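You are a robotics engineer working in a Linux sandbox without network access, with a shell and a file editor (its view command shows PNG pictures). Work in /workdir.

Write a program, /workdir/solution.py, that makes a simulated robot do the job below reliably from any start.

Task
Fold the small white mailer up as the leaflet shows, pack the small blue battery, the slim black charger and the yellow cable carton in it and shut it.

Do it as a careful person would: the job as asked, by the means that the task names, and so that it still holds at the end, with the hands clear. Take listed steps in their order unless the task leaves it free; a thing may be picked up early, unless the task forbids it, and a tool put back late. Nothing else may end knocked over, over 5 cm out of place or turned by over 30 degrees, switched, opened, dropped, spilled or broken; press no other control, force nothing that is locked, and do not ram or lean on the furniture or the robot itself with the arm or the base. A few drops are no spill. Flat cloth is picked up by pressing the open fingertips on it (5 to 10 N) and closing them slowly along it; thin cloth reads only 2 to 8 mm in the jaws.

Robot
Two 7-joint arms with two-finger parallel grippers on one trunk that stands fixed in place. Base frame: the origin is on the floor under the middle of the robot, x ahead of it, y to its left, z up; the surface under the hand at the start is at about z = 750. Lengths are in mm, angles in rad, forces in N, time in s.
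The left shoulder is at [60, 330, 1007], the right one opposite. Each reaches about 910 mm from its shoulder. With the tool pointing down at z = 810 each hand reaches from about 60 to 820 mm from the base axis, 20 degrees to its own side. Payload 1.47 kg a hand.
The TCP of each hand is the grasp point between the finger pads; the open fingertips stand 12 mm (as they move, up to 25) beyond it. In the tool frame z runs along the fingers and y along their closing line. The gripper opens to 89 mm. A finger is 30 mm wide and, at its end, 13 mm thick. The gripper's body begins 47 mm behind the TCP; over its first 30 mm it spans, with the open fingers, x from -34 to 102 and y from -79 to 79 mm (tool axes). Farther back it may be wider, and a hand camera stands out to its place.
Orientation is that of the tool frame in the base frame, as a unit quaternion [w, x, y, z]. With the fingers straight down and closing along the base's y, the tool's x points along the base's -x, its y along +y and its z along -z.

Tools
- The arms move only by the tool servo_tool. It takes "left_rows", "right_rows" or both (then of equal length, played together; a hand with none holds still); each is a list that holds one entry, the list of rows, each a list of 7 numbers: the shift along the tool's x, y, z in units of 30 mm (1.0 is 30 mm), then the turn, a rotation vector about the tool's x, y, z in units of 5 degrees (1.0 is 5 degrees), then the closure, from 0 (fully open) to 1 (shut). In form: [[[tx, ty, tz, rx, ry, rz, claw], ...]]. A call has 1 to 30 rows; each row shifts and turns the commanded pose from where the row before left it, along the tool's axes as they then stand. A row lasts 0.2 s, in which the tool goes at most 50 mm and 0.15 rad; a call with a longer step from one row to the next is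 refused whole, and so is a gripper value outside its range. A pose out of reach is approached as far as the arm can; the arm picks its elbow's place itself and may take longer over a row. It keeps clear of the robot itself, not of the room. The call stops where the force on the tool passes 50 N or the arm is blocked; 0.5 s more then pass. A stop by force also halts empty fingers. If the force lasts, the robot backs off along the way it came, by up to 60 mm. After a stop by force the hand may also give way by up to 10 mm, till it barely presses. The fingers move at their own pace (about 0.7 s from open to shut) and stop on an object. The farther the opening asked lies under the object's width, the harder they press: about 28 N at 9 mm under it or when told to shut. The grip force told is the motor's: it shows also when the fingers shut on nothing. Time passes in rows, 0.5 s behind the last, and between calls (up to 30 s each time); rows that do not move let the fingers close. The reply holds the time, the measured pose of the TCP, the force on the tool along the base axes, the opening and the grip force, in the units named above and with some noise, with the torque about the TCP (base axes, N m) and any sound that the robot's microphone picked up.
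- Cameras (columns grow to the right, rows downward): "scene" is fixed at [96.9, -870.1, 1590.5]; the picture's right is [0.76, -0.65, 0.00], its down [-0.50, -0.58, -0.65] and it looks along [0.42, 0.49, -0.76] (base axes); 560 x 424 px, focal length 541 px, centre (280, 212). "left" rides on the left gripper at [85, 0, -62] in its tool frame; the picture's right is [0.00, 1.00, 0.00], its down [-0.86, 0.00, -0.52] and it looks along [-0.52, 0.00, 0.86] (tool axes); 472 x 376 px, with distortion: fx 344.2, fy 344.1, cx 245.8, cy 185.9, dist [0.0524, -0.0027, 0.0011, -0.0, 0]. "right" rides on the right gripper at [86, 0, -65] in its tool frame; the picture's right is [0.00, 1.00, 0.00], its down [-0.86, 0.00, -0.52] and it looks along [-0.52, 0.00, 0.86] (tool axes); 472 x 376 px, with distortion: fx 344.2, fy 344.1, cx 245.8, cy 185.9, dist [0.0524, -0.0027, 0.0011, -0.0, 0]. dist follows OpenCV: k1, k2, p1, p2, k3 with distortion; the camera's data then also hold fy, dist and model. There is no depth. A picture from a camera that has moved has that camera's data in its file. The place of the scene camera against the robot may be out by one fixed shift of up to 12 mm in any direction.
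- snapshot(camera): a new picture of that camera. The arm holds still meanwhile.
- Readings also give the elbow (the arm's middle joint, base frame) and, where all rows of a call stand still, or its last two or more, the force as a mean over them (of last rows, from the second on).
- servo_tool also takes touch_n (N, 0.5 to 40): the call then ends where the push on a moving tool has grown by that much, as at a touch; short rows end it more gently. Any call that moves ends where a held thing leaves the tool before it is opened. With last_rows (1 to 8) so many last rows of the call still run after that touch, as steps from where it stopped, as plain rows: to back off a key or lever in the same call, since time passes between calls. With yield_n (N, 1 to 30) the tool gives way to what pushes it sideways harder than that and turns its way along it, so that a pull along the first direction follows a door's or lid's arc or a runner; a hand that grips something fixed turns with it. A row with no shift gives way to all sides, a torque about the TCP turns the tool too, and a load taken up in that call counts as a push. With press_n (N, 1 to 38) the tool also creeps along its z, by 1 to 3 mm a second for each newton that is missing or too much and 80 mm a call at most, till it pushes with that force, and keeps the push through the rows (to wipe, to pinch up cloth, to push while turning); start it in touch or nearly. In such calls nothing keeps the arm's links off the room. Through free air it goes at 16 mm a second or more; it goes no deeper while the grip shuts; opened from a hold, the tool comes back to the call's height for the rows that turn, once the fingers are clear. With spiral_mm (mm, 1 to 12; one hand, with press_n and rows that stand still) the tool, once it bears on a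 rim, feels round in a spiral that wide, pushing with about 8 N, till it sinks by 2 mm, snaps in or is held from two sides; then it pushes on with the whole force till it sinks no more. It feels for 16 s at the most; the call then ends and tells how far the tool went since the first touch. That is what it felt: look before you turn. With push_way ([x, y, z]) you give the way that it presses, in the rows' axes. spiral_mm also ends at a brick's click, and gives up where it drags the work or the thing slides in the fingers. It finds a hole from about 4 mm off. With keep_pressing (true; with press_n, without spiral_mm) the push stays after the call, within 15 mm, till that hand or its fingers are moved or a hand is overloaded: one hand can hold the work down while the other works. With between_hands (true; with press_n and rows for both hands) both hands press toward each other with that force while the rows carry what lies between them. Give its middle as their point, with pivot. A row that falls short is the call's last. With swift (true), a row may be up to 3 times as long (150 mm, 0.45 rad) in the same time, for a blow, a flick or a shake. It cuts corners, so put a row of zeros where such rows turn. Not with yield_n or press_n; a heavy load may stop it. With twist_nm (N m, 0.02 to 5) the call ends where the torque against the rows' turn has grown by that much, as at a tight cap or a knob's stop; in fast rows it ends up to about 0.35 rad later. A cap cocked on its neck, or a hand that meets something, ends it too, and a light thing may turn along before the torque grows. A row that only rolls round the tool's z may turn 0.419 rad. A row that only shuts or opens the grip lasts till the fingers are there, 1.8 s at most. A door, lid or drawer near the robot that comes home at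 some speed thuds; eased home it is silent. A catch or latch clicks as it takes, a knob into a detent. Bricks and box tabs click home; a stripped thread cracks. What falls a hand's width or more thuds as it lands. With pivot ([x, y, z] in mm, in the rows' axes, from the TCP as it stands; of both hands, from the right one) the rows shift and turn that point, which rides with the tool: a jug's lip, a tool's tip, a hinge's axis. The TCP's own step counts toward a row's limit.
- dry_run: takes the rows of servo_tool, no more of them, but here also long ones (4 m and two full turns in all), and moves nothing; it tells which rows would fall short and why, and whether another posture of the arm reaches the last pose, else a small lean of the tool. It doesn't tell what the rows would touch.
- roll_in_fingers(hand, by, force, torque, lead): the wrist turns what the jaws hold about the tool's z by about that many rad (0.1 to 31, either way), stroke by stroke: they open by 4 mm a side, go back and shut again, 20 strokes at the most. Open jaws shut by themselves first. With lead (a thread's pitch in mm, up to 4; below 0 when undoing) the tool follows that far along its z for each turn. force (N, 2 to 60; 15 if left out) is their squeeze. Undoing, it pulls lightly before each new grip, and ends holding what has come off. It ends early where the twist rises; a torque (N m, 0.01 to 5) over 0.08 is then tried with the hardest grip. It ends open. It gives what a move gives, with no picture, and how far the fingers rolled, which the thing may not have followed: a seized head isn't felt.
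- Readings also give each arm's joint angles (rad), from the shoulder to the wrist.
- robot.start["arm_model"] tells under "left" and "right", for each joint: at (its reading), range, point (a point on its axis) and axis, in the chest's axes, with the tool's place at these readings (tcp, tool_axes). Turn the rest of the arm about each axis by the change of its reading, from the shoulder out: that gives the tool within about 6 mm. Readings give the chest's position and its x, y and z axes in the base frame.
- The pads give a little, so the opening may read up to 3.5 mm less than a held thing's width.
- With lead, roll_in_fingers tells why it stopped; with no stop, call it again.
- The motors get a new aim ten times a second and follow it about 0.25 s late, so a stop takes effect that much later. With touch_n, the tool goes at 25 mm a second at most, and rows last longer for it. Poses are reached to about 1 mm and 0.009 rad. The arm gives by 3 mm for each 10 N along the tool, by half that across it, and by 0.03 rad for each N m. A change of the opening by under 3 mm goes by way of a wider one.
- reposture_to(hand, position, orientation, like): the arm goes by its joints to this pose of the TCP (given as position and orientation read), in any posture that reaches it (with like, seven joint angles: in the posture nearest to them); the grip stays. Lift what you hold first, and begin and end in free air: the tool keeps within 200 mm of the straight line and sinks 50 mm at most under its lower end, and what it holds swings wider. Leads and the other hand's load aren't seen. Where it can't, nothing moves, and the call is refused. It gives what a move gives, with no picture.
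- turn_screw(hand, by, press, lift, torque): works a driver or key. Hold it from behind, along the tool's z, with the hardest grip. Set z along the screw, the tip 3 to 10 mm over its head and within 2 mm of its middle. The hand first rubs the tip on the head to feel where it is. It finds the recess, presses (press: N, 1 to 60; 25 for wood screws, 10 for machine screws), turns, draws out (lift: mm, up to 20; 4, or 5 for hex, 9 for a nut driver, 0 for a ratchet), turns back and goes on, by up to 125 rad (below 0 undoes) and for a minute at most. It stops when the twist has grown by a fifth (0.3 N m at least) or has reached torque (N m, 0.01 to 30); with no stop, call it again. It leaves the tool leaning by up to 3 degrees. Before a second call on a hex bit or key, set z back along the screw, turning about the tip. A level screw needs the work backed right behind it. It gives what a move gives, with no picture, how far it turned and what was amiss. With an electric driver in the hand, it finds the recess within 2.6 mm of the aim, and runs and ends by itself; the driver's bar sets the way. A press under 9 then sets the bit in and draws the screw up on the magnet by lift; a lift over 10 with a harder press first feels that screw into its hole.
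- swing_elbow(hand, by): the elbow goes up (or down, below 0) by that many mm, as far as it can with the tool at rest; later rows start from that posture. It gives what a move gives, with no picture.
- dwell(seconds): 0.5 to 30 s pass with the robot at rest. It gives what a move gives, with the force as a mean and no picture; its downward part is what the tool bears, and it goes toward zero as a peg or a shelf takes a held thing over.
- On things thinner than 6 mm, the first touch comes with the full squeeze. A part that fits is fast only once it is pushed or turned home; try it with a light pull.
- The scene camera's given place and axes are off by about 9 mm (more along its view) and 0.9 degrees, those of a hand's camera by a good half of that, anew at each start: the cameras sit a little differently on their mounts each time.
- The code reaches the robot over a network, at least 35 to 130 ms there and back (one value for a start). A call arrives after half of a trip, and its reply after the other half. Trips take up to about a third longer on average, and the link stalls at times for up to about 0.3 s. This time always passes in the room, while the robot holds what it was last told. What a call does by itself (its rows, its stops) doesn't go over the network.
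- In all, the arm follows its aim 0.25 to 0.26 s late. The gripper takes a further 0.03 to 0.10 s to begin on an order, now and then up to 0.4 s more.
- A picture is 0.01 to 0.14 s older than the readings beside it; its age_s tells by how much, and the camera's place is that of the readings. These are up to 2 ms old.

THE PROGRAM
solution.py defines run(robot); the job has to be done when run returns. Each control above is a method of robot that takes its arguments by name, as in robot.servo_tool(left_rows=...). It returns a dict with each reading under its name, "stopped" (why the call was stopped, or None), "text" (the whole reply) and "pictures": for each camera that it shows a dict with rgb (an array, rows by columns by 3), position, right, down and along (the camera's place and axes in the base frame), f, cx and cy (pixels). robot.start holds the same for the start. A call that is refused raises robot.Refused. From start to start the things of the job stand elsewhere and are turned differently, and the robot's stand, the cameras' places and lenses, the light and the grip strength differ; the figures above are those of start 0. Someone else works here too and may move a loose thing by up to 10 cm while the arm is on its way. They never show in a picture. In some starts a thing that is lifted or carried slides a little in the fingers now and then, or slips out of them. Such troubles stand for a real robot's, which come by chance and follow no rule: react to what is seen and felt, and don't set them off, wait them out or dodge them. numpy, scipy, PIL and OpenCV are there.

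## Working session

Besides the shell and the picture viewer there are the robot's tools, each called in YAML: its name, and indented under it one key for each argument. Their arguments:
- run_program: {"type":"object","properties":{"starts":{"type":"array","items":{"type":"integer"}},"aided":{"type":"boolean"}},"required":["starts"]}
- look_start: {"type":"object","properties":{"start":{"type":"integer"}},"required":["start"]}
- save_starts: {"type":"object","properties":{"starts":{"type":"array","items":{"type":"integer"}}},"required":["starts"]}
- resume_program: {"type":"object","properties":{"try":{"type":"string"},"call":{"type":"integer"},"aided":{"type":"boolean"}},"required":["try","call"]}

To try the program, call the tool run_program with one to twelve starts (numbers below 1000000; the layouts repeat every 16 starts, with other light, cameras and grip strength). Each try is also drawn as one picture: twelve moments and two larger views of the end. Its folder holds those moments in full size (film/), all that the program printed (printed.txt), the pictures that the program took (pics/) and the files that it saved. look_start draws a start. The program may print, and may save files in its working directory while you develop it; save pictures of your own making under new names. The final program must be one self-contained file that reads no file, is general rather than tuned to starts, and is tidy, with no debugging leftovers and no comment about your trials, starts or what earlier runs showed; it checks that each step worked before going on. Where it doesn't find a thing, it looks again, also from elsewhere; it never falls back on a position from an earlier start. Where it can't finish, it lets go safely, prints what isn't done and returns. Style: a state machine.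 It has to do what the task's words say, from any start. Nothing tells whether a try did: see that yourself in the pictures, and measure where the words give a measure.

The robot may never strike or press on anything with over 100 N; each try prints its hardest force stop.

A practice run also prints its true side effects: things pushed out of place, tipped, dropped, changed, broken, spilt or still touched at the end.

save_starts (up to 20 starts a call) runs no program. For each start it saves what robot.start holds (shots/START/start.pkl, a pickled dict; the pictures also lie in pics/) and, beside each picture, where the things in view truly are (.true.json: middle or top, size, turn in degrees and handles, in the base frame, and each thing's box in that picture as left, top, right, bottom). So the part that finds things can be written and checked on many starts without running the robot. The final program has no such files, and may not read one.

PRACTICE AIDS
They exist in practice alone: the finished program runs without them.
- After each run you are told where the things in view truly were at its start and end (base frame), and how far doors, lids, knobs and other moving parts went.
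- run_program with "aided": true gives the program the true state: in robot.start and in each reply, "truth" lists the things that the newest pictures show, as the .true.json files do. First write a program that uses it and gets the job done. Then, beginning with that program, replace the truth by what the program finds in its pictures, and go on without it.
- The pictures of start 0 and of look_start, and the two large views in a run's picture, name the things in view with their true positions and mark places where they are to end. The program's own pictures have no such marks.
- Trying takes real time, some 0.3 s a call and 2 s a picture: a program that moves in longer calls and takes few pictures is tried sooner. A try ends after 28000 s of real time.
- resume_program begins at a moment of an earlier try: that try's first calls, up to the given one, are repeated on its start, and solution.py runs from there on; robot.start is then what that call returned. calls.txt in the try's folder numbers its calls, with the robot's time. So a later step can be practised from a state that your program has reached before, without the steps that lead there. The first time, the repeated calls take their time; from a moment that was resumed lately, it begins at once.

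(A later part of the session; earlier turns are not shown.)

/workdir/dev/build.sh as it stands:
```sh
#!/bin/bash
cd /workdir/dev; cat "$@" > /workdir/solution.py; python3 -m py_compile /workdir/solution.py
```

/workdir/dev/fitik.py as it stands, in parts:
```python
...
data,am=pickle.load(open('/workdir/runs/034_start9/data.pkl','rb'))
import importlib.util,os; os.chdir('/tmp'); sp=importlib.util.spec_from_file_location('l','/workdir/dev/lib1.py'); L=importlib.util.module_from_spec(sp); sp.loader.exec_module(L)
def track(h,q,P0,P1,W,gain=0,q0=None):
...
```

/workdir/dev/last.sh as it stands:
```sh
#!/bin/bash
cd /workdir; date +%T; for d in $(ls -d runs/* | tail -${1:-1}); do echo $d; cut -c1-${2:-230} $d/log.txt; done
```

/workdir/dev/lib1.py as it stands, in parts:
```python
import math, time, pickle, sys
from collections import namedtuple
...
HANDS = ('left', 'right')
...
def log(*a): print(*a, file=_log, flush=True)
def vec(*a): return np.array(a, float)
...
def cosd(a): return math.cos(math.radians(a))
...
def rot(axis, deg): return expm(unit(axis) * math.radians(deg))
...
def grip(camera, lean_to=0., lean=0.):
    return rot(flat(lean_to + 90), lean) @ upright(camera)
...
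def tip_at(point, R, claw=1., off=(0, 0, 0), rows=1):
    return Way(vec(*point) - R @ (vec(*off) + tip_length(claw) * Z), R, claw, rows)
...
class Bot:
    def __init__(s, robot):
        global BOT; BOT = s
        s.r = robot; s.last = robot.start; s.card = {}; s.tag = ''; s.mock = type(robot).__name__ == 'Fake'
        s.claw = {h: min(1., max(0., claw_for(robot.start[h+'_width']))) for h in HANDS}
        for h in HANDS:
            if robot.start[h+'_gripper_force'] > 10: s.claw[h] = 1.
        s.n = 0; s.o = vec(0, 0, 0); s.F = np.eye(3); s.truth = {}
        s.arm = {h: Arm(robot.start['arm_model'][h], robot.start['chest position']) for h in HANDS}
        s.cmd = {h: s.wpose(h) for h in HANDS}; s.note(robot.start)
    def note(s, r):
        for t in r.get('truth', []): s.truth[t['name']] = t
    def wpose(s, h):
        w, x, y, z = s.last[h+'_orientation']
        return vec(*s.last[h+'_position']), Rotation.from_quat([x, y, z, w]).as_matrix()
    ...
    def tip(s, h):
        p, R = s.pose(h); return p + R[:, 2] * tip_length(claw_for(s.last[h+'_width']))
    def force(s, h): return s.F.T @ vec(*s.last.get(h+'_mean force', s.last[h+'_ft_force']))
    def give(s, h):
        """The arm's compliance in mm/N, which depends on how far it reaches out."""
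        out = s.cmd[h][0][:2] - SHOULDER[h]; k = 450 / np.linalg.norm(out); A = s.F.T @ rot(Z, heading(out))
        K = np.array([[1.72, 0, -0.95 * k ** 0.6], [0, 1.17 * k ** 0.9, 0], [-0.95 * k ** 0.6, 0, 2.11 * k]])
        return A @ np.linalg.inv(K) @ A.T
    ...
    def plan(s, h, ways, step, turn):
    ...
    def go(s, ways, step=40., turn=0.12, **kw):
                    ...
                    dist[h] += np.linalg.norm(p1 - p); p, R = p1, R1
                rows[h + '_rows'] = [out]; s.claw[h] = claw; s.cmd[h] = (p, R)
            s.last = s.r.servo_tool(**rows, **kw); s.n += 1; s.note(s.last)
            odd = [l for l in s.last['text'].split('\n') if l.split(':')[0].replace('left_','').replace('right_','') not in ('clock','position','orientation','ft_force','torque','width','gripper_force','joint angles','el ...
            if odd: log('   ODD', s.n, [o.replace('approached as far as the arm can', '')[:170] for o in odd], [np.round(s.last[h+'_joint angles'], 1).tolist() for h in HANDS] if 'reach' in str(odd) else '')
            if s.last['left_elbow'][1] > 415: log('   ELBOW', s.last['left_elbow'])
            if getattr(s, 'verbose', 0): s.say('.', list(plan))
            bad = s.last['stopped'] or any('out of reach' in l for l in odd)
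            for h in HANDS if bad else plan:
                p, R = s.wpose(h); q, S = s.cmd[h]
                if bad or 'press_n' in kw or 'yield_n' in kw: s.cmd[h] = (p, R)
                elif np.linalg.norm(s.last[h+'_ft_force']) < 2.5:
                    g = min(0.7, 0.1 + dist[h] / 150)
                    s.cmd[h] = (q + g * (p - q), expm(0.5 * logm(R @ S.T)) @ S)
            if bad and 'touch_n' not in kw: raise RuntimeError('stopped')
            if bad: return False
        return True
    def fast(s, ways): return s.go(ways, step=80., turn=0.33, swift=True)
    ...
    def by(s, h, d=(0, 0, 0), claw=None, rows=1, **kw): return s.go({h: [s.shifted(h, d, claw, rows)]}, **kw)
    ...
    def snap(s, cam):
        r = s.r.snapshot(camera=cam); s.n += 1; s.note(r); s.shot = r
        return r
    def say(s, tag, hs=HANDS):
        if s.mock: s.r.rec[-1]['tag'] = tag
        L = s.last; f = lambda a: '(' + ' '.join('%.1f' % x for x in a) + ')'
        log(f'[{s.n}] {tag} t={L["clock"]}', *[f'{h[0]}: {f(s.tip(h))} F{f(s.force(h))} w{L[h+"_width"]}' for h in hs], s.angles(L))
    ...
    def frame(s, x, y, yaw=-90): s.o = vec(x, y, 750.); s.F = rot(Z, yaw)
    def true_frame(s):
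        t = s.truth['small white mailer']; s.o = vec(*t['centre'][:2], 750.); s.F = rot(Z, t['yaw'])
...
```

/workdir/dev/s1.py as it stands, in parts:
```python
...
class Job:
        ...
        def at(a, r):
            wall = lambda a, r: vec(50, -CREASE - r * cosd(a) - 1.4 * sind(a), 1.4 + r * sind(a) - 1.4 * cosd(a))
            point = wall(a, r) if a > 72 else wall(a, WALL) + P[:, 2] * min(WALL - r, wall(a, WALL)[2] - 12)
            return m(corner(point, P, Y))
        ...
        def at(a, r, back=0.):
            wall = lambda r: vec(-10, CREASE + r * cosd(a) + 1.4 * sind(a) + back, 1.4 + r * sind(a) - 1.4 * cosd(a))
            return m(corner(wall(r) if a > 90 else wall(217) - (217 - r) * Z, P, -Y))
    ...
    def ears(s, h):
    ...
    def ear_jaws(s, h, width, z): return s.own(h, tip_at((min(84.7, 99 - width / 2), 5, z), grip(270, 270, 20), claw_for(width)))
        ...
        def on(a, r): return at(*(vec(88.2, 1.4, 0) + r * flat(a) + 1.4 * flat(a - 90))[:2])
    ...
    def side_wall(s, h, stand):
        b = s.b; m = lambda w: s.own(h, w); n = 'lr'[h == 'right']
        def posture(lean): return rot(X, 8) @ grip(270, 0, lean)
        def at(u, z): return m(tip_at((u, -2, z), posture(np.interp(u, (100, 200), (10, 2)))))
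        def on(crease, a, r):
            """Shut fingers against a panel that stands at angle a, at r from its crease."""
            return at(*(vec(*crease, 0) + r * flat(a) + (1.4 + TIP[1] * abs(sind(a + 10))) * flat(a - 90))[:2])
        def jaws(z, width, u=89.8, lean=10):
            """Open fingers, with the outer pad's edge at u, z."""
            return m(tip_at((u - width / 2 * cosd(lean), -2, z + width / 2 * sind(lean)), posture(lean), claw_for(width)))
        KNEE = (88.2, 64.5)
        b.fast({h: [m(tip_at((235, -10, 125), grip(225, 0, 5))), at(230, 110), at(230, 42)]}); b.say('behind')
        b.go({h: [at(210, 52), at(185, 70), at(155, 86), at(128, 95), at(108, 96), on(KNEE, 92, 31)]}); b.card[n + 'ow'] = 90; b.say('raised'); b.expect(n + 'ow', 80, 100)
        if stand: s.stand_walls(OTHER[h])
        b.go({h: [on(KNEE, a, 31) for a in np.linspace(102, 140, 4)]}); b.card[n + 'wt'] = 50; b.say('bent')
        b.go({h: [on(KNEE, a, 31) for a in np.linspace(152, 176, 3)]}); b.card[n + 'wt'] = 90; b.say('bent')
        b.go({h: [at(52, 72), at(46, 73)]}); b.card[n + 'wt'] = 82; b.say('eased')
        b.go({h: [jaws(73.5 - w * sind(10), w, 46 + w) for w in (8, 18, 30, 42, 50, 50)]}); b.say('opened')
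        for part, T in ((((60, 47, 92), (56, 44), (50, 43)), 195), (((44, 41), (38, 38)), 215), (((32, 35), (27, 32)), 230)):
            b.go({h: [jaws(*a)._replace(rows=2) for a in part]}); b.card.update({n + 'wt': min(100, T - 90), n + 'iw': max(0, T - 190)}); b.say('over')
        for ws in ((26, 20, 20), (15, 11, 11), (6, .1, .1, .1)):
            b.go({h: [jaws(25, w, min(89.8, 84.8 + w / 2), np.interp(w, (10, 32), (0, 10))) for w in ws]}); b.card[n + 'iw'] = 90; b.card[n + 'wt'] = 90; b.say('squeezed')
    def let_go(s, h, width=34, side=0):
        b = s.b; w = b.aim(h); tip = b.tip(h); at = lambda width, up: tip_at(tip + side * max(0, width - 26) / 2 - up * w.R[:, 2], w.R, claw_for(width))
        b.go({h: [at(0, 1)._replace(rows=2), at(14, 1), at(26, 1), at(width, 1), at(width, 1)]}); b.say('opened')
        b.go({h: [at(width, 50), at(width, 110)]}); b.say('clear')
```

resume_program:
  try: "045_start8"
  call: 81
  aided: true

```text
start 8: the program ran to its end; ended at 207 s after 53 calls; force stops 0; side effects: spares mailer left front ear is still touched; spares mailer left back ear is still touched; spares mailer right side is still touched; spares mailer right inner is still touched; spares mailer left side is still touched; picture: runs/049_start8/film.png
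truly, at the start (base frame, mm): small white mailer middle [484.0, 35.0, 751.0], turned -89.0 degrees; small blue battery middle [651.0, 280.0, 759.0], turned -34.0 degrees; small white mailer inside top [488.0, 35.0, 753.0], turned -89.0 degrees; slim black charger middle [575.0, -246.0, 758.0], turned 107.0 degrees; yellow cable carton middle [587.0, -321.0, 758.0], turned -111.0 degrees; small white mailer left front ear middle [401.0, 141.0, 751.0], turned to -0.0 degrees (shut 90.0, open 0.0); small white mailer left outer wall middle [482.0, 155.0, 751.0], turned to -0.0 degrees (shut 90.0, open 0.0); small white mailer left wall top middle [482.0, 190.0, 751.0], turned to -0.0 degrees (shut 90.0, open 0.0); small white mailer left inner wall middle [481.0, 224.0, 751.0], turned to 0.0 degrees (shut 90.0, open 0.0); small white mailer front wall middle [401.0, 34.0, 751.0], turned to 0.0 degrees (shut 90.0, open 0.0); small white mailer left back ear middle [564.0, 143.0, 751.0], turned to 0.0 degrees (shut 90.0, open 0.0); small white mailer right inner wall middle [486.0, -154.0, 751.0], turned to 0.0 degrees (shut 90.0, open 0.0); small white mailer right wall top middle [485.0, -120.0, 751.0], turned to -0.0 degrees (shut 90.0, open 0.0); small white mailer back wall middle [567.0, 36.0, 751.0], turned to -0.0 degrees (shut 90.0, open 0.0); small white mailer right front ear middle [403.0, -74.0, 751.0], turned to -0.0 degrees (shut 90.0, open 0.0); small white mailer right outer wall middle [485.0, -85.0, 751.0], turned to -0.0 degrees (shut 90.0, open 0.0)
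truly, at the end (base frame, mm): small white mailer middle [399.0, 35.0, 751.0], turned -90.0 degrees; slim black charger middle [575.0, -246.0, 758.0], turned 107.0 degrees; yellow cable carton middle [587.0, -321.0, 758.0], turned -111.0 degrees; small white mailer right wall top middle [399.0, -50.0, 816.0], turned to 66.2 degrees (shut 90.0, open 0.0); small white mailer left front ear middle [371.0, 120.0, 781.0], turned to 90.0 degrees (shut 90.0, open 0.0); small white mailer right inner wall middle [399.0, -18.0, 810.0], turned to 38.6 degrees (shut 90.0, open 0.0); small white mailer left back ear middle [427.0, 120.0, 781.0], turned to 90.0 degrees (shut 90.0, open 0.0); small white mailer left outer wall middle [399.0, 152.0, 765.0], turned to 24.9 degrees (shut 90.0, open 0.0); small white mailer right outer wall middle [399.0, -53.0, 783.0], turned to 89.8 degrees (shut 90.0, open 0.0); small white mailer right front ear middle [371.0, -50.0, 781.0], turned to 89.5 degrees (shut 90.0, open 0.0); small white mailer right lid wing middle [450.0, -65.0, 864.0], turned to -1.5 degrees (shut 90.0, open 0.0); small white mailer left inner wall middle [399.0, 214.0, 795.0], turned to 1.1 degrees (shut 90.0, open 0.0); small white mailer front wall middle [348.0, 35.0, 783.0], turned to 91.5 degrees (shut 90.0, open 0.0); small white mailer left lid wing middle [449.0, 135.0, 864.0], turned to 1.1 degrees (shut 90.0, open 0.0); small white mailer lid middle [449.0, 35.0, 864.0], turned to -1.5 degrees (shut 90.0, open 0.0); small white mailer back wall middle [450.0, 35.0, 783.0], turned to 91.3 degrees (shut 90.0, open 0.0)
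truly, parts that move: small white mailer left front ear turns from 90 (shut) to 0 (open) degrees: -0 at the start, -0 to 91.7 on the way, 90 at the end; small white mailer left outer wall turns from 90 (shut) to 0 (open) degrees: -0 at the start, -0 to 90.4 on the way, 24.9 at the end; small white mailer left wall top turns from 90 (shut) to 0 (open) degrees: -0 at the start, -0 to -0 on the way, -0 at the end; small white mailer left inner wall turns from 90 (shut) to 0 (open) degrees: 0 at the start, 0 to 6.8 on the way, 1.1 at the end; small white mailer front wall turns from 90 (shut) to 0 (open) degrees: 0 at the start, 0 to 92.7 on the way, 91.5 at the end; small white mailer left back ear turns from 90 (shut) to 0 (open) degrees: 0 at the start, 0 to 90.8 on the way, 90 at the end; small white mailer right inner wall turns from 90 (shut) to 0 (open) degrees: 0 at the start, 0 to 38.6 on the way, 38.6 at the end; small white mailer right wall top turns from 90 (shut) to 0 (open) degrees: -0 at the start, -0 to 66.2 on the way, 66.2 at the end
```

```bash
cd /workdir; dev/last.sh 1 220 | grep -v "ear [49]\|swing"
```

```text
12:09:38
runs/049_start8
[2] aloft t=127.9 l: (-254.4 -11.1 19.7) F(0.1 -0.2 1.0) w0.0 r: (54.8 -52.6 16.8) F(0.4 -1.3 0.5) w2.9 fw=83 rfe=-11 row=7 rwt=2 bw=82 rbe=-17 lfe=76 riw=1 l=1 M=[ 4. -1. 19.] y-90 t10
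[3] under t=128.9 l: (-205.1 -11.1 16.8) F(0.7 -0.5 0.1) w0.0 r: (54.8 -52.4 17.2) F(0.8 0.1 -0.1) w2.9 fw=83 rfe=-11 row=7 rwt=2 bw=82 rbe=-17 lfe=76 riw=1 l=1 M=[ 4. -1. 20.] y-90 t10
[4] lifted t=130.5 l: (-195.5 -11.3 39.4) F(-1.0 -0.5 0.0) w0.0 r: (51.9 -51.8 11.5) F(0.8 -0.8 0.7) w2.9 liw=7 fw=81 rfe=-11 row=1 low=20 rwt=1 bw=82 lfe=76 rbe=-17 lbe=71 riw=1 M=[2. 0. 4.] y-90 t2
[5] held t=131.7 l: (-197.4 -10.2 39.2) F(0.3 -0.2 -1.2) w0.0 r: (51.1 -52.4 7.6) F(-1.0 0.3 7.9) w3.3 liw=6 fw=82 rfe=-11 row=1 low=21 rwt=1 bw=82 rbe=-17 lfe=76 lbe=71 riw=1 M=[ 1. -0.  2.] y-90 t0
[6] raised t=134.0 l: (-90.1 -9.6 84.0) F(-1.8 -0.4 0.0) w0.0 r: (51.5 -52.6 7.5) F(-0.6 -0.7 8.4) w2.9 liw=6 fw=82 rfe=-11 low=90 lfe=90 lbe=90 row=1 llw=1 rwt=1 bw=75 rbe=-17 l=1 M=[ 1. -0.  2.] y-90 t0
[7] rest t=136.2 l: (-225.8 -12.7 68.8) F(-0.3 0.5 0.0) w0.0 r: (51.5 -52.6 7.5) F(-0.4 -0.1 8.8) w2.9 fw=82 rfe=-11 liw=1 row=1 rwt=1 bw=75 rbe=-17 lfe=77 low=41 riw=1 l=1 M=[ 1. -0.  2.] y-90 t0
[9] around t=141.5 l: (-85.6 5.8 27.6) F(-0.1 -0.4 1.2) w43.7 r: (51.6 -52.5 7.3) F(-0.5 -0.5 7.0) w2.9 lfe=76 low=31 lbe=71 fw=82 rfe=-11 liw=1 row=1 llw=1 bw=75 rwt=1 rbe=-17 l=1 M=[ 1. -0.  2.] y-90 t0
[10] pinched t=143.8 l: (-83.2 5.5 29.4) F(-0.7 0.2 2.2) w3.5 r: (51.6 -52.4 7.3) F(-0.4 -0.4 8.8) w2.9 lfe=90 lbe=90 low=31 fw=82 rfe=-11 liw=1 row=1 llw=1 bw=75 rwt=1 l=1 rbe=-17 M=[ 1. -0.  1.] y-90 t0
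[11] opened t=146.2 l: (-83.2 5.4 29.4) F(0.2 0.2 2.7) w3.5 r: (53.4 -54.3 6.1) F(0.9 -0.6 0.4) w34.1 lfe=90 lbe=90 low=31 rfe=-11 fw=82 liw=1 row=1 llw=1 bw=75 rwt=1 l=1 rbe=-17 M=[ 2. -0.  1.] y-90 t0
[12] clear t=147.7 l: (-83.1 5.3 29.4) F(-0.7 -0.8 3.4) w3.5 r: (70.8 -68.6 113.5) F(-0.3 -0.1 0.4) w34.1 lfe=90 lbe=90 low=31 liw=1 llw=1 fw=82 bw=75 rfe=-11 l=1 row=1 rwt=1 M=[ 2. -0.  1.] y-90 t0
[16] shifted t=152.8 l: (-84.3 7.5 32.9) F(-0.1 -0.1 -1.0) w3.0 r: (321.5 -32.1 170.0) F(0.7 0.1 0.3) w0.0 lfe=90 lbe=90 low=31 liw=1 llw=1 fw=82 bw=75 l=1 tf=1 rfe=-11 rbe=-17 M=[1. 2. 5.] y-90 t0
[18] clamped t=154.8 l: (-84.7 5.5 29.3) F(0.6 1.6 7.3) w3.1 r: (321.6 -31.7 170.1) F(-1.8 -0.7 0.1) w0.0 lfe=89 lbe=89 low=31 liw=1 llw=1 fw=83 bw=75 l=1 tf=1 rfe=-11 rbe=-17 M=[ 1. -0.  2.] y-90 t0
[25] behind t=164.8 l: (-84.8 5.0 29.0) F(-0.2 0.2 8.7) w3.1 r: (118.5 -91.9 26.7) F(0.2 0.1 -0.8) w0.0 lfe=89 lbe=89 low=31 rfe=-11 liw=1 rwt=1 llw=1 row=1 fw=83 bw=75 riw=1 l=1 M=[ 1. -0.  2.] y-90 t0
[28] ear 152 t=169.5 l: (-85.3 4.9 28.8) F(-0.9 0.4 9.1) w3.1 r: (58.8 -26.8 26.2) F(1.4 0.4 -0.9) w0.0 rfe=146 lfe=91 lbe=91 low=31 row=1 rwt=1 fw=83 liw=1 rbe=-17 llw=1 bw=76 riw=1 M=[-1. -2.  2.] y-91 t0
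[29] rest t=171.4 l: (-85.4 4.9 28.8) F(-1.1 -0.9 9.4) w3.1 r: (148.8 -22.0 26.7) F(-0.4 0.3 0.4) w0.0 lfe=91 riw=1 lbe=91 rwt=1 low=31 row=1 rfe=74 liw=1 fw=83 llw=1 bw=76 rbe=-17 M=[-1. -2.  1.] y-91 t0
[31] behind t=173.3 l: (-85.2 4.7 28.7) F(0.0 1.1 7.6) w3.1 r: (113.3 92.1 25.8) F(0.0 0.7 -0.3) w0.0 lfe=91 rbe=-17 lbe=91 low=31 liw=1 row=1 rwt=1 fw=83 llw=1 bw=76 riw=1 M=[-1. -2.  2.] y-91 t0
[34] ear 152 t=178.1 l: (-85.1 4.4 28.9) F(-0.1 -1.1 7.6) w3.1 r: (62.1 27.2 29.5) F(0.9 -0.3 0.0) w0.0 rbe=145 lfe=91 lbe=91 low=31 rfe=84 rwt=1 liw=1 bw=76 fw=83 llw=1 M=[-1. -3.  2.] y-92 t0
[35] rest t=180.0 l: (-85.1 4.4 28.9) F(-0.7 -1.0 10.1) w3.1 r: (148.6 24.3 28.9) F(0.3 0.1 -0.9) w0.0 lfe=91 lbe=91 low=31 riw=1 rwt=1 rbe=74 liw=1 fw=83 rfe=74 llw=1 bw=76 M=[-1. -3.  1.] y-91 t0
[36] aloft t=182.2 l: (-86.4 3.6 70.1) F(0.1 -0.4 -0.4) w3.1 r: (251.1 -12.5 15.8) F(0.1 -0.9 -0.4) w0.0 lfe=90 lbe=90 low=31 riw=1 liw=1 fw=83 llw=1 bw=76 rwt=1 l=1 rfe=74 M=[-2. -3. 43.] y-91 t1
[37] under t=183.2 l: (-86.0 3.8 70.3) F(-0.4 -0.3 -1.6) w3.1 r: (205.4 -13.4 18.7) F(-0.2 0.6 -0.2) w0.0 lfe=90 riw=1 lbe=90 low=31 rwt=1 liw=1 fw=83 llw=1 bw=76 row=1 l=1 rfe=74 M=[-2. -2. 43.] y-91 t0
[38] lifted t=184.9 l: (-85.6 4.1 29.2) F(-0.8 -0.3 1.6) w3.1 r: (195.9 -9.5 42.8) F(0.6 0.6 -1.7) w0.0 lfe=90 riw=6 lbe=90 low=31 rwt=7 liw=1 fw=83 llw=1 row=21 bw=76 rfe=74 l=1 M=[ 0. -1.  4.] y-90 t1
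[39] held t=186.1 l: (-84.7 5.5 28.7) F(0.3 -0.9 10.3) w3.1 r: (198.1 -8.3 42.9) F(0.8 0.6 -0.7) w0.0 lfe=88 riw=6 lbe=89 low=31 rwt=7 liw=1 llw=1 fw=83 row=20 bw=76 rfe=74 l=1 M=[ 2. -0.  4.] y-90 t2
[40] raised t=188.3 l: (-85.1 5.7 28.7) F(-0.3 -1.3 10.1) w3.1 r: (91.6 -11.9 87.5) F(0.6 0.5 0.6) w0.0 lfe=88 riw=6 rwt=8 lbe=88 low=31 row=90 rfe=90 rbe=90 liw=1 llw=1 fw=83 M=[ 2. -0.  3.] y-90 t1
[41] rest t=190.6 l: (-85.0 5.8 28.7) F(0.2 -0.6 9.6) w3.1 r: (227.1 -7.5 71.2) F(-0.6 -0.2 -0.3) w0.0 lfe=88 lbe=88 low=31 riw=1 liw=1 llw=1 fw=84 bw=76 rwt=1 l=1 row=41 rfe=78 M=[ 2. -0.  2.] y-90 t0
[42] behind t=192.8 l: (-85.1 5.7 28.6) F(1.2 0.1 9.8) w3.1 r: (227.3 -2.1 45.0) F(0.5 0.2 -0.3) w0.0 lfe=88 lbe=88 low=31 riw=1 liw=1 rwt=1 llw=1 fw=84 bw=76 row=41 l=1 rfe=78 M=[ 1. -0.  2.] y-90 t0
[43] raised t=194.6 l: (-85.4 5.8 28.6) F(0.8 -1.0 10.1) w3.1 r: (98.6 -0.8 94.2) F(1.1 0.1 1.1) w0.0 riw=4 lfe=88 lbe=88 low=31 rwt=5 row=89 liw=1 rfe=89 rbe=89 llw=1 fw=84 M=[1. 1. 2.] y-89 t1
[44] down t=195.6 l: (-85.2 5.9 28.1) F(-0.9 1.0 21.4) w3.1 r: (98.5 -0.8 94.3) F(0.9 -0.1 0.0) w0.0 riw=4 lfe=88 lbe=89 low=31 rwt=5 row=89 rfe=89 liw=1 rbe=89 llw=1 fw=84 M=[1. 1. 3.] y-89 t1
[45] down t=196.8 l: (-87.8 2.9 19.5) F(1.3 2.9 18.8) w3.1 r: (98.4 -0.5 94.3) F(0.6 -0.4 0.6) w0.0 riw=3 lfe=89 lbe=89 low=31 rwt=4 row=87 liw=1 rbe=89 rfe=89 fw=92 llw=1 M=[-2. -3.  2.] y-90 t1
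[46] down t=198.0 l: (-87.8 1.4 15.0) F(3.5 4.6 27.2) w3.1 r: (98.6 -0.7 94.3) F(-0.1 -0.3 -1.1) w0.0 riw=3 lfe=89 lbe=89 low=31 rwt=4 row=87 liw=1 rbe=89 rfe=89 fw=93 llw=1 M=[-2. -3.  3.] y-90 t1
[47] down t=199.0 l: (-87.6 0.6 11.5) F(2.4 0.3 30.2) w3.1 r: (98.5 -0.8 94.2) F(0.5 -0.3 -0.6) w0.0 riw=3 lfe=89 lbe=89 low=24 rwt=4 rlw=-3 row=87 rfe=89 rbe=89 liw=1 llw=1 fw=93 M=[-2. -3.  3.] y-90 t1
[48] eased t=200.0 l: (-84.7 5.5 11.4) F(-0.7 0.4 15.8) w3.1 r: (101.5 4.3 94.0) F(1.7 -0.5 0.0) w0.0 riw=3 lfe=89 lbe=89 low=24 rwt=4 rlw=-4 row=87 rfe=89 rbe=89 liw=1 llw=1 fw=93 M=[1. 2. 3.] y-90 t1
[49] bent t=201.4 l: (-84.5 5.5 11.4) F(0.3 -0.5 17.7) w3.1 r: (68.5 -3.0 88.9) F(2.9 -0.7 1.1) w0.0 lfe=90 riw=21 lbe=90 low=24 rwt=34 rlw=-5 row=90 rfe=90 rbe=90 l=-4 liw=1 fw=93 M=[0. 2. 2.] y-90 t0
[50] bent t=202.6 l: (-84.5 5.3 11.3) F(0.8 0.9 18.1) w3.1 r: (58.3 -1.9 71.3) F(3.1 -0.6 6.3) w0.0 lfe=90 riw=32 lbe=90 rwt=58 low=24 row=90 rfe=90 rlw=-2 rbe=90 l=-3 liw=1 fw=93 M=[0. 2. 1.] y-90 t0
[51] eased t=203.6 l: (-84.6 5.3 11.2) F(0.0 0.0 18.6) w3.1 r: (46.4 -4.8 73.2) F(0.7 -0.0 1.3) w0.0 lfe=90 riw=29 lbe=90 low=24 rwt=59 row=90 rfe=90 l=-3 rlw=-2 rbe=90 fw=93 liw=1 M=[0. 2. 1.] y-90 t0
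[52] opened t=205.4 l: (-84.5 5.2 11.2) F(0.2 -0.7 17.3) w3.1 r: (70.9 -2.9 68.5) F(-1.1 -1.2 1.1) w50.1 lfe=90 rwt=59 riw=29 lbe=90 low=24 row=90 rfe=90 rlw=-2 rbe=90 liw=1 fw=93 l=-2 M=[0. 2. 1.] y-90 t0
   ODD 53 ['stopped in row 6 (right hand): the held thing left the tool; the commanded pose is now the measured one'] 
ABORT stopped
```

```bash
cd /workdir
python3 - <<'E'
l=open('dev/lib1.py').read()
l=l.replace("s.cmd = {h: s.wpose(h) for h in HANDS}; s.note(robot.start)","""s.cmd = {h: s.wpose(h) for h in HANDS}; s.note(robot.start)
        for h in HANDS:
            if np.linalg.norm(s.force(h)) > 4: s.cmd[h] = (s.cmd[h][0] - s.give(h) @ s.force(h), s.cmd[h][1])""")
l=l.replace("""            for h in HANDS if bad else plan:""","""            if bad and 'held thing' in str(s.last['stopped']):
                done = int(re.search(r'row (\\d+)', s.last['text']).group(1)) - 1; s.say('slip')
                for h in HANDS:
                    todo[h] = plan[h][done:] + todo[h] if h in plan else [(*s.cmd[h], s.claw[h])] * (count - done + n); s.cmd[h] = s.wpose(h)
                n += count - done; continue
            for h in HANDS if bad else plan:""").replace("import math,","import re, math,")
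open('dev/lib1.py','w').write(l)
s=open('dev/s1.py').read()
i=s.index("        b.fast({h: [m(tip_at((235, -10, 125)"); k=s.index("        b.go({h: [on(KNEE, a, 31) for a in np.linspace(102")
blk=s[i:k]
s=s[:i]+"        if stand is not None:\n"+''.join('    '+x+'\n' for x in blk.splitlines())+s[k:]
s=s.replace("on(KNEE, a, 31) for a in np.linspace(102, 140, 4)","on(KNEE, a, 21) for a in np.linspace(102, 145, 4)")
s=s.replace("""        b.go({h: [on(KNEE, a, 31) for a in np.linspace(152, 176, 3)]}); b.card[n + 'wt'] = 90; b.say('bent')
""","""        b.go({h: [on(KNEE, a, 21) for a in np.linspace(156, 178, 3)]}); b.card[n + 'wt'] = 90; b.say('bent')
        for i in range(5):
            if b.force(h)[2] > 24 or b.tip(h)[2] < 66: break
            b.by(h, b.give(h) @ vec(0, 0, -5) - Z, rows=2); b.say('creased')
""")
s=s.replace("b.go({h: [at(52, 72), at(46, 73)]})","b.go({h: [at(67, 70), at(56, 72), at(46, 73)]})")
s=s.replace("rot(X, 8) @ grip(270, 0, lean)","rot(X, 10) @ grip(270, 0, lean)").replace("(u, -2, z)","(u, -5, z)").replace("cosd(lean), -2, z +","cosd(lean), -5, z +")
open('dev/s1.py','w').write(s)
E
cat > dev/r1.py <<'E'
def run(robot):
    j = Job(robot); b = j.b; W, A = 'right', 'left'
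    try:
        b.frame(401, 33); b.card.update(fw=92, bw=92, lfe=90, lbe=90, rfe=90, rbe=90, row=90, low=25)
        if b.mock: b.fast({A: [j.ear_jaws(A, 0, 11)], W: [tip_at((100, 0, 94), grip(200)), tip_at((100, 0, 94), grip(270, 0, 10))]})
        else: b.true_frame()
        j.side_wall(W, None); j.let_go(W, 34, -X); b.snap(W)
    except (RuntimeError, AssertionError) as e: log('ABORT', e)
E
dev/build.sh lib1.py s1.py r1.py; python3 dev/mock.py 2 | cut -c1-150
```

```text
2 bent t4 hh39 rj7=-145    r:riw/pad-3 l:low/pad1 l:fw/body1 r:riw/back1 l:lfe/body4
3 bent t5 hh25 rj7=-142    r:riw/pad-3 l:low/pad1 l:fw/body1 r:riw/back4 r:rwt/pad4 l:lfe/body4
4 creased t6 hh21 rj7=-142    r:riw/pad-5 r:riw/back2 r:rwt/back2 r:rwt/pad2
5 eased t7 hh12 rj7=-141    r:riw/pad-1 l:low/pad1 l:fw/body1 l:lfe/body4 r:rwt/pad5
6 opened t9 hh16 rj7=-142    r:riw/pad-2 r:rwt/pad-2 r:row/pad-2 l:low/pad1 l:fw/body1 l:lfe/body4
7 over t11 hh12 rj7=-146    r:riw/pad-1 r:row/pad-0 l:low/pad1 r:rwt/pad1 r:row/back1 l:fw/body1
8 over t12 hh8 rj7=-151    r:riw/pad-2 r:row/pad-0 r:row/back1 l:low/pad1 l:fw/body1 r:rwt/pad2
9 over t14 hh10 rj7=-155    rj56=18,14 r:riw/pad-3 r:row/pad-0 r:riw/back-0 r:row/back1 l:low/pad1 l:fw/body1
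10 squeezed t15 hh10 rj7=-149    r:riw/pad-2 r:row/pad0 r:riw/back1 r:row/back1 l:low/pad1 l:fw/body1
11 squeezed t16 hh10    r:row/pad0 r:row/back0 r:rwt/back0 r:rwt/pad0 r:riw/pad1 r:riw/back1
12 squeezed t17 hh9    r:riw/back-5 r:riw/pad-5 r:row/back-5 r:row/pad-5 r:rwt/back-5 r:rwt/pad-5
13 opened t19 hh5    r:riw/back-5 r:riw/pad-5 r:row/back-5 r:row/pad-5 r:rwt/back-5 r:rwt/pad-5
14 clear t21 hh5   
```

resume_program:
  try: "049_start8"
  call: 129
  aided: true

```text
start 8: the program ran to its end; ended at 235 s after 17 calls; force stops 0; side effects: spares mailer left front ear is still touched; spares mailer left back ear is still touched; spares mailer left side is still touched; picture: runs/050_start8/film.png
truly, at the start (base frame, mm): small white mailer middle [484.0, 35.0, 751.0], turned -89.0 degrees; small blue battery middle [651.0, 280.0, 759.0], turned -34.0 degrees; small white mailer inside top [488.0, 35.0, 753.0], turned -89.0 degrees; slim black charger middle [575.0, -246.0, 758.0], turned 107.0 degrees; yellow cable carton middle [587.0, -321.0, 758.0], turned -111.0 degrees; small white mailer left front ear middle [401.0, 141.0, 751.0], turned to -0.0 degrees (shut 90.0, open 0.0); small white mailer left outer wall middle [482.0, 155.0, 751.0], turned to -0.0 degrees (shut 90.0, open 0.0); small white mailer left wall top middle [482.0, 190.0, 751.0], turned to -0.0 degrees (shut 90.0, open 0.0); small white mailer left inner wall middle [481.0, 224.0, 751.0], turned to 0.0 degrees (shut 90.0, open 0.0); small white mailer front wall middle [401.0, 34.0, 751.0], turned to 0.0 degrees (shut 90.0, open 0.0); small white mailer left back ear middle [564.0, 143.0, 751.0], turned to 0.0 degrees (shut 90.0, open 0.0);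 small white mailer right inner wall middle [486.0, -154.0, 751.0], turned to 0.0 degrees (shut 90.0, open 0.0); small white mailer right wall top middle [485.0, -120.0, 751.0], turned to -0.0 degrees (shut 90.0, open 0.0); small white mailer back wall middle [567.0, 36.0, 751.0], turned to -0.0 degrees (shut 90.0, open 0.0); small white mailer right front ear middle [403.0, -74.0, 751.0], turned to -0.0 degrees (shut 90.0, open 0.0); small white mailer right outer wall middle [485.0, -85.0, 751.0], turned to -0.0 degrees (shut 90.0, open 0.0)
truly, at the end (base frame, mm): small white mailer middle [400.0, 37.0, 752.0], turned -90.0 degrees; small white mailer inside top [404.0, 37.0, 753.0], turned -90.0 degrees; slim black charger middle [575.0, -246.0, 758.0], turned 107.0 degrees; yellow cable carton middle [587.0, -321.0, 758.0], turned -111.0 degrees; small white mailer left front ear middle [373.0, 122.0, 780.0], turned to 91.2 degrees (shut 90.0, open 0.0); small white mailer left back ear middle [428.0, 121.0, 780.0], turned to 91.0 degrees (shut 90.0, open 0.0); small white mailer left outer wall middle [401.0, 155.0, 762.0], turned to 20.2 degrees (shut 90.0, open 0.0); small white mailer right lid wing middle [448.0, -63.0, 864.0], turned to -1.3 degrees (shut 90.0, open 0.0); small white mailer front wall middle [350.0, 37.0, 783.0], turned to 92.7 degrees (shut 90.0, open 0.0); small white mailer left inner wall middle [401.0, 219.0, 787.0], turned to 1.1 degrees (shut 90.0, open 0.0); small white mailer left lid wing middle [447.0, 137.0, 864.0], turned to 1.0 degrees (shut 90.0, open 0.0); small white mailer back wall middle [450.0, 37.0, 783.0], turned to 92.7 degrees (shut 90.0, open 0.0); small white mailer right inner wall middle [400.0, -92.0,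 825.0], turned to 19.3 degrees (shut 90.0, open 0.0); small white mailer tuck flap middle [445.0, 37.0, 942.0], turned to 1.0 degrees (shut 90.0, open 0.0); small white mailer lid middle [447.0, 37.0, 864.0], turned to -1.3 degrees (shut 90.0, open 0.0); small white mailer right front ear middle [372.0, -48.0, 781.0], turned to 88.5 degrees (shut 90.0, open 0.0)
truly, parts that move: small white mailer left front ear turns from 90 (shut) to 0 (open) degrees: -0 at the start, -0 to 91.2 on the way, 91.2 at the end; small white mailer left outer wall turns from 90 (shut) to 0 (open) degrees: -0 at the start, -0 to 90.4 on the way, 20.2 at the end; small white mailer left wall top turns from 90 (shut) to 0 (open) degrees: -0 at the start, -0 to -0 on the way, -0 at the end; small white mailer left inner wall turns from 90 (shut) to 0 (open) degrees: 0 at the start, 0 to 6.8 on the way, 1.1 at the end; small white mailer front wall turns from 90 (shut) to 0 (open) degrees: 0 at the start, 0 to 92.7 on the way, 92.7 at the end; small white mailer left back ear turns from 90 (shut) to 0 (open) degrees: 0 at the start, 0 to 91.1 on the way, 91 at the end; small white mailer right inner wall turns from 90 (shut) to 0 (open) degrees: 0 at the start, 0 to 41.2 on the way, 19.3 at the end; small white mailer right wall top turns from 90 (shut) to 0 (open) degrees: -0 at the start, -0 to 96.9 on the way, 52.2 at the end
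```

```bash
cd /workdir; dev/last.sh 1 220 | grep -v "ear [49]\|swing"
```

```text
12:16:54
runs/050_start8
[1] bent t=200.2 l: (-85.7 2.7 11.1) F(-2.7 -3.0 21.0) w3.1 r: (76.0 -4.0 83.5) F(6.0 2.8 3.1) w0.0 lfe=90 riw=34 lbe=90 low=24 rwt=21 rlw=-7 row=90 rfe=90 rbe=90 fw=93 liw=1 l=-7 llw=1 M=[-1. -2.  2.] y-91 t0
[2] bent t=201.4 l: (-85.6 2.7 11.1) F(-2.4 -2.6 20.7) w3.1 r: (68.2 -4.1 73.5) F(5.2 -0.1 8.8) w0.0 lfe=91 rwt=47 lbe=90 riw=41 low=24 row=90 rlw=-3 rfe=90 rbe=90 l=-4 fw=93 liw=1 llw=1 M=[-1. -2.  1.] y-91 t0
[3] creased t=202.4 l: (-85.6 2.7 11.1) F(-2.7 -1.5 20.9) w3.1 r: (67.3 -4.2 71.4) F(4.8 2.8 10.6) w0.0 lfe=91 rwt=56 lbe=90 riw=38 low=24 row=90 rlw=-2 rfe=90 rbe=90 l=-3 fw=93 liw=1 llw=1 M=[-1. -2.  1.] y-91 t0
[4] creased t=203.4 l: (-85.6 2.7 11.1) F(-2.4 -2.1 20.9) w3.1 r: (67.2 -4.3 70.9) F(2.6 3.0 14.4) w0.0 lfe=91 rwt=63 lbe=90 riw=30 low=24 row=90 rlw=-2 rfe=90 rbe=90 l=-2 fw=93 liw=1 llw=1 M=[-1. -2.  1.] y-91 t0
[5] creased t=204.4 l: (-85.5 2.7 11.1) F(-2.7 -2.4 21.2) w3.1 r: (67.0 -4.3 70.5) F(4.2 3.0 20.2) w0.0 lfe=91 rwt=68 lbe=90 riw=24 low=24 row=90 rlw=-2 rfe=90 rbe=90 l=-2 fw=93 liw=1 llw=1 M=[-1. -2.  1.] y-91 t0
[6] creased t=205.4 l: (-85.5 2.7 11.0) F(-2.0 -0.8 21.3) w3.1 r: (66.9 -4.5 70.2) F(4.6 2.0 28.6) w0.0 lfe=91 rwt=69 lbe=90 riw=23 low=24 row=90 rlw=-2 rfe=90 rbe=90 l=-2 fw=93 liw=1 llw=1 M=[-1. -2.  1.] y-91 t0
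[7] eased t=206.6 l: (-85.4 2.8 11.0) F(-2.1 -1.5 22.0) w3.1 r: (45.4 -7.8 72.2) F(0.6 0.2 1.1) w0.0 lfe=91 riw=28 lbe=90 low=24 rwt=62 row=90 rfe=90 rlw=-2 l=-2 rbe=90 fw=93 liw=1 llw=1 M=[-1. -2.  1.] y-91 t0
[8] opened t=208.4 l: (-85.4 2.8 10.8) F(-2.3 -2.8 20.7) w3.1 r: (71.2 -7.2 69.5) F(0.5 0.4 2.0) w50.3 lfe=91 lbe=90 riw=37 low=24 rwt=80 rfe=90 rlw=-1 rbe=88 row=50 fw=93 liw=1 l=-1 llw=1 M=[-1. -2.  1.] y-91 t0
[9] over t=210.2 l: (-85.9 2.9 10.7) F(-3.4 -1.7 19.3) w3.1 r: (75.7 -4.9 64.7) F(18.2 -9.4 27.8) w46.7 lfe=91 riw=18 lbe=90 low=24 rwt=97 rfe=90 rlw=-1 rbe=88 row=50 fw=93 liw=1 llw=1 bw=92 M=[-2. -1.  1.] y-91 t0
[10] over t=211.6 l: (-87.4 3.2 10.5) F(-5.7 -2.4 21.3) w3.1 r: (74.1 -0.5 53.9) F(0.2 4.3 7.9) w45.6 riw=26 lfe=91 lbe=91 low=24 rwt=90 rfe=90 rbe=90 row=50 rlw=-1 fw=93 liw=1 llw=1 bw=92 M=[-3.  0.  1.] y-90 t0
[11] over t=213.1 l: (-87.2 3.2 10.4) F(-3.7 1.4 19.3) w3.1 r: (66.4 -1.8 39.6) F(-7.3 1.5 12.6) w37.0 lfe=91 riw=37 lbe=91 low=24 rfe=90 rbe=88 row=49 rwt=80 rlw=-1 fw=93 liw=1 bw=92 llw=1 M=[-3.  0.  1.] y-90 t0
[12] squeezed t=214.3 l: (-87.0 3.2 10.3) F(-4.1 -1.6 19.6) w3.1 r: (77.7 -3.8 28.9) F(-2.7 2.4 3.2) w35.0 lfe=91 riw=37 rfe=90 lbe=91 low=24 rbe=87 row=34 rwt=86 rlw=-1 fw=93 liw=1 llw=1 bw=92 M=[-3.  0.  1.] y-90 t0
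[13] squeezed t=215.5 l: (-86.9 3.2 10.3) F(-3.8 -0.4 19.3) w3.1 r: (81.0 -4.4 29.0) F(-3.0 -0.5 5.4) w35.0 lfe=91 riw=37 rfe=89 lbe=91 low=24 rbe=87 row=34 rwt=86 rlw=-1 fw=93 liw=1 llw=1 bw=92 M=[-3.  0.  1.] y-90 t0
[14] squeezed t=221.7 l: (-86.7 3.2 9.6) F(-3.0 -0.3 17.7) w3.1 r: (81.3 -4.3 28.0) F(-2.8 0.6 6.5) w35.0 lfe=91 riw=37 rfe=89 lbe=91 low=22 rbe=87 row=34 rwt=87 rlw=-1 fw=93 liw=1 llw=1 bw=92 M=[-3.  0.  1.] y-90 t0
[15] opened t=233.1 l: (-86.3 3.2 9.4) F(-2.6 -0.1 17.6) w3.1 r: (77.2 -4.0 31.7) F(-0.2 0.3 4.9) w38.3 lfe=91 rfe=88 lbe=91 riw=35 low=20 rbe=88 row=23 rwt=97 rlw=-1 fw=93 liw=1 llw=1 bw=93 M=[-2.  0.  1.] y-90 t0
[16] clear t=235.0 l: (-86.3 3.1 9.4) F(-2.6 -0.7 17.4) w3.1 r: (77.9 -22.9 137.5) F(-0.2 -0.2 -0.1) w33.3 lfe=91 lbe=91 low=20 rlw=-1 fw=93 liw=1 llw=1 bw=93 riw=19 tf=1 l=-1 rfe=88 rwt=52 M=[-2.  0.  2.] y-90 t0
```

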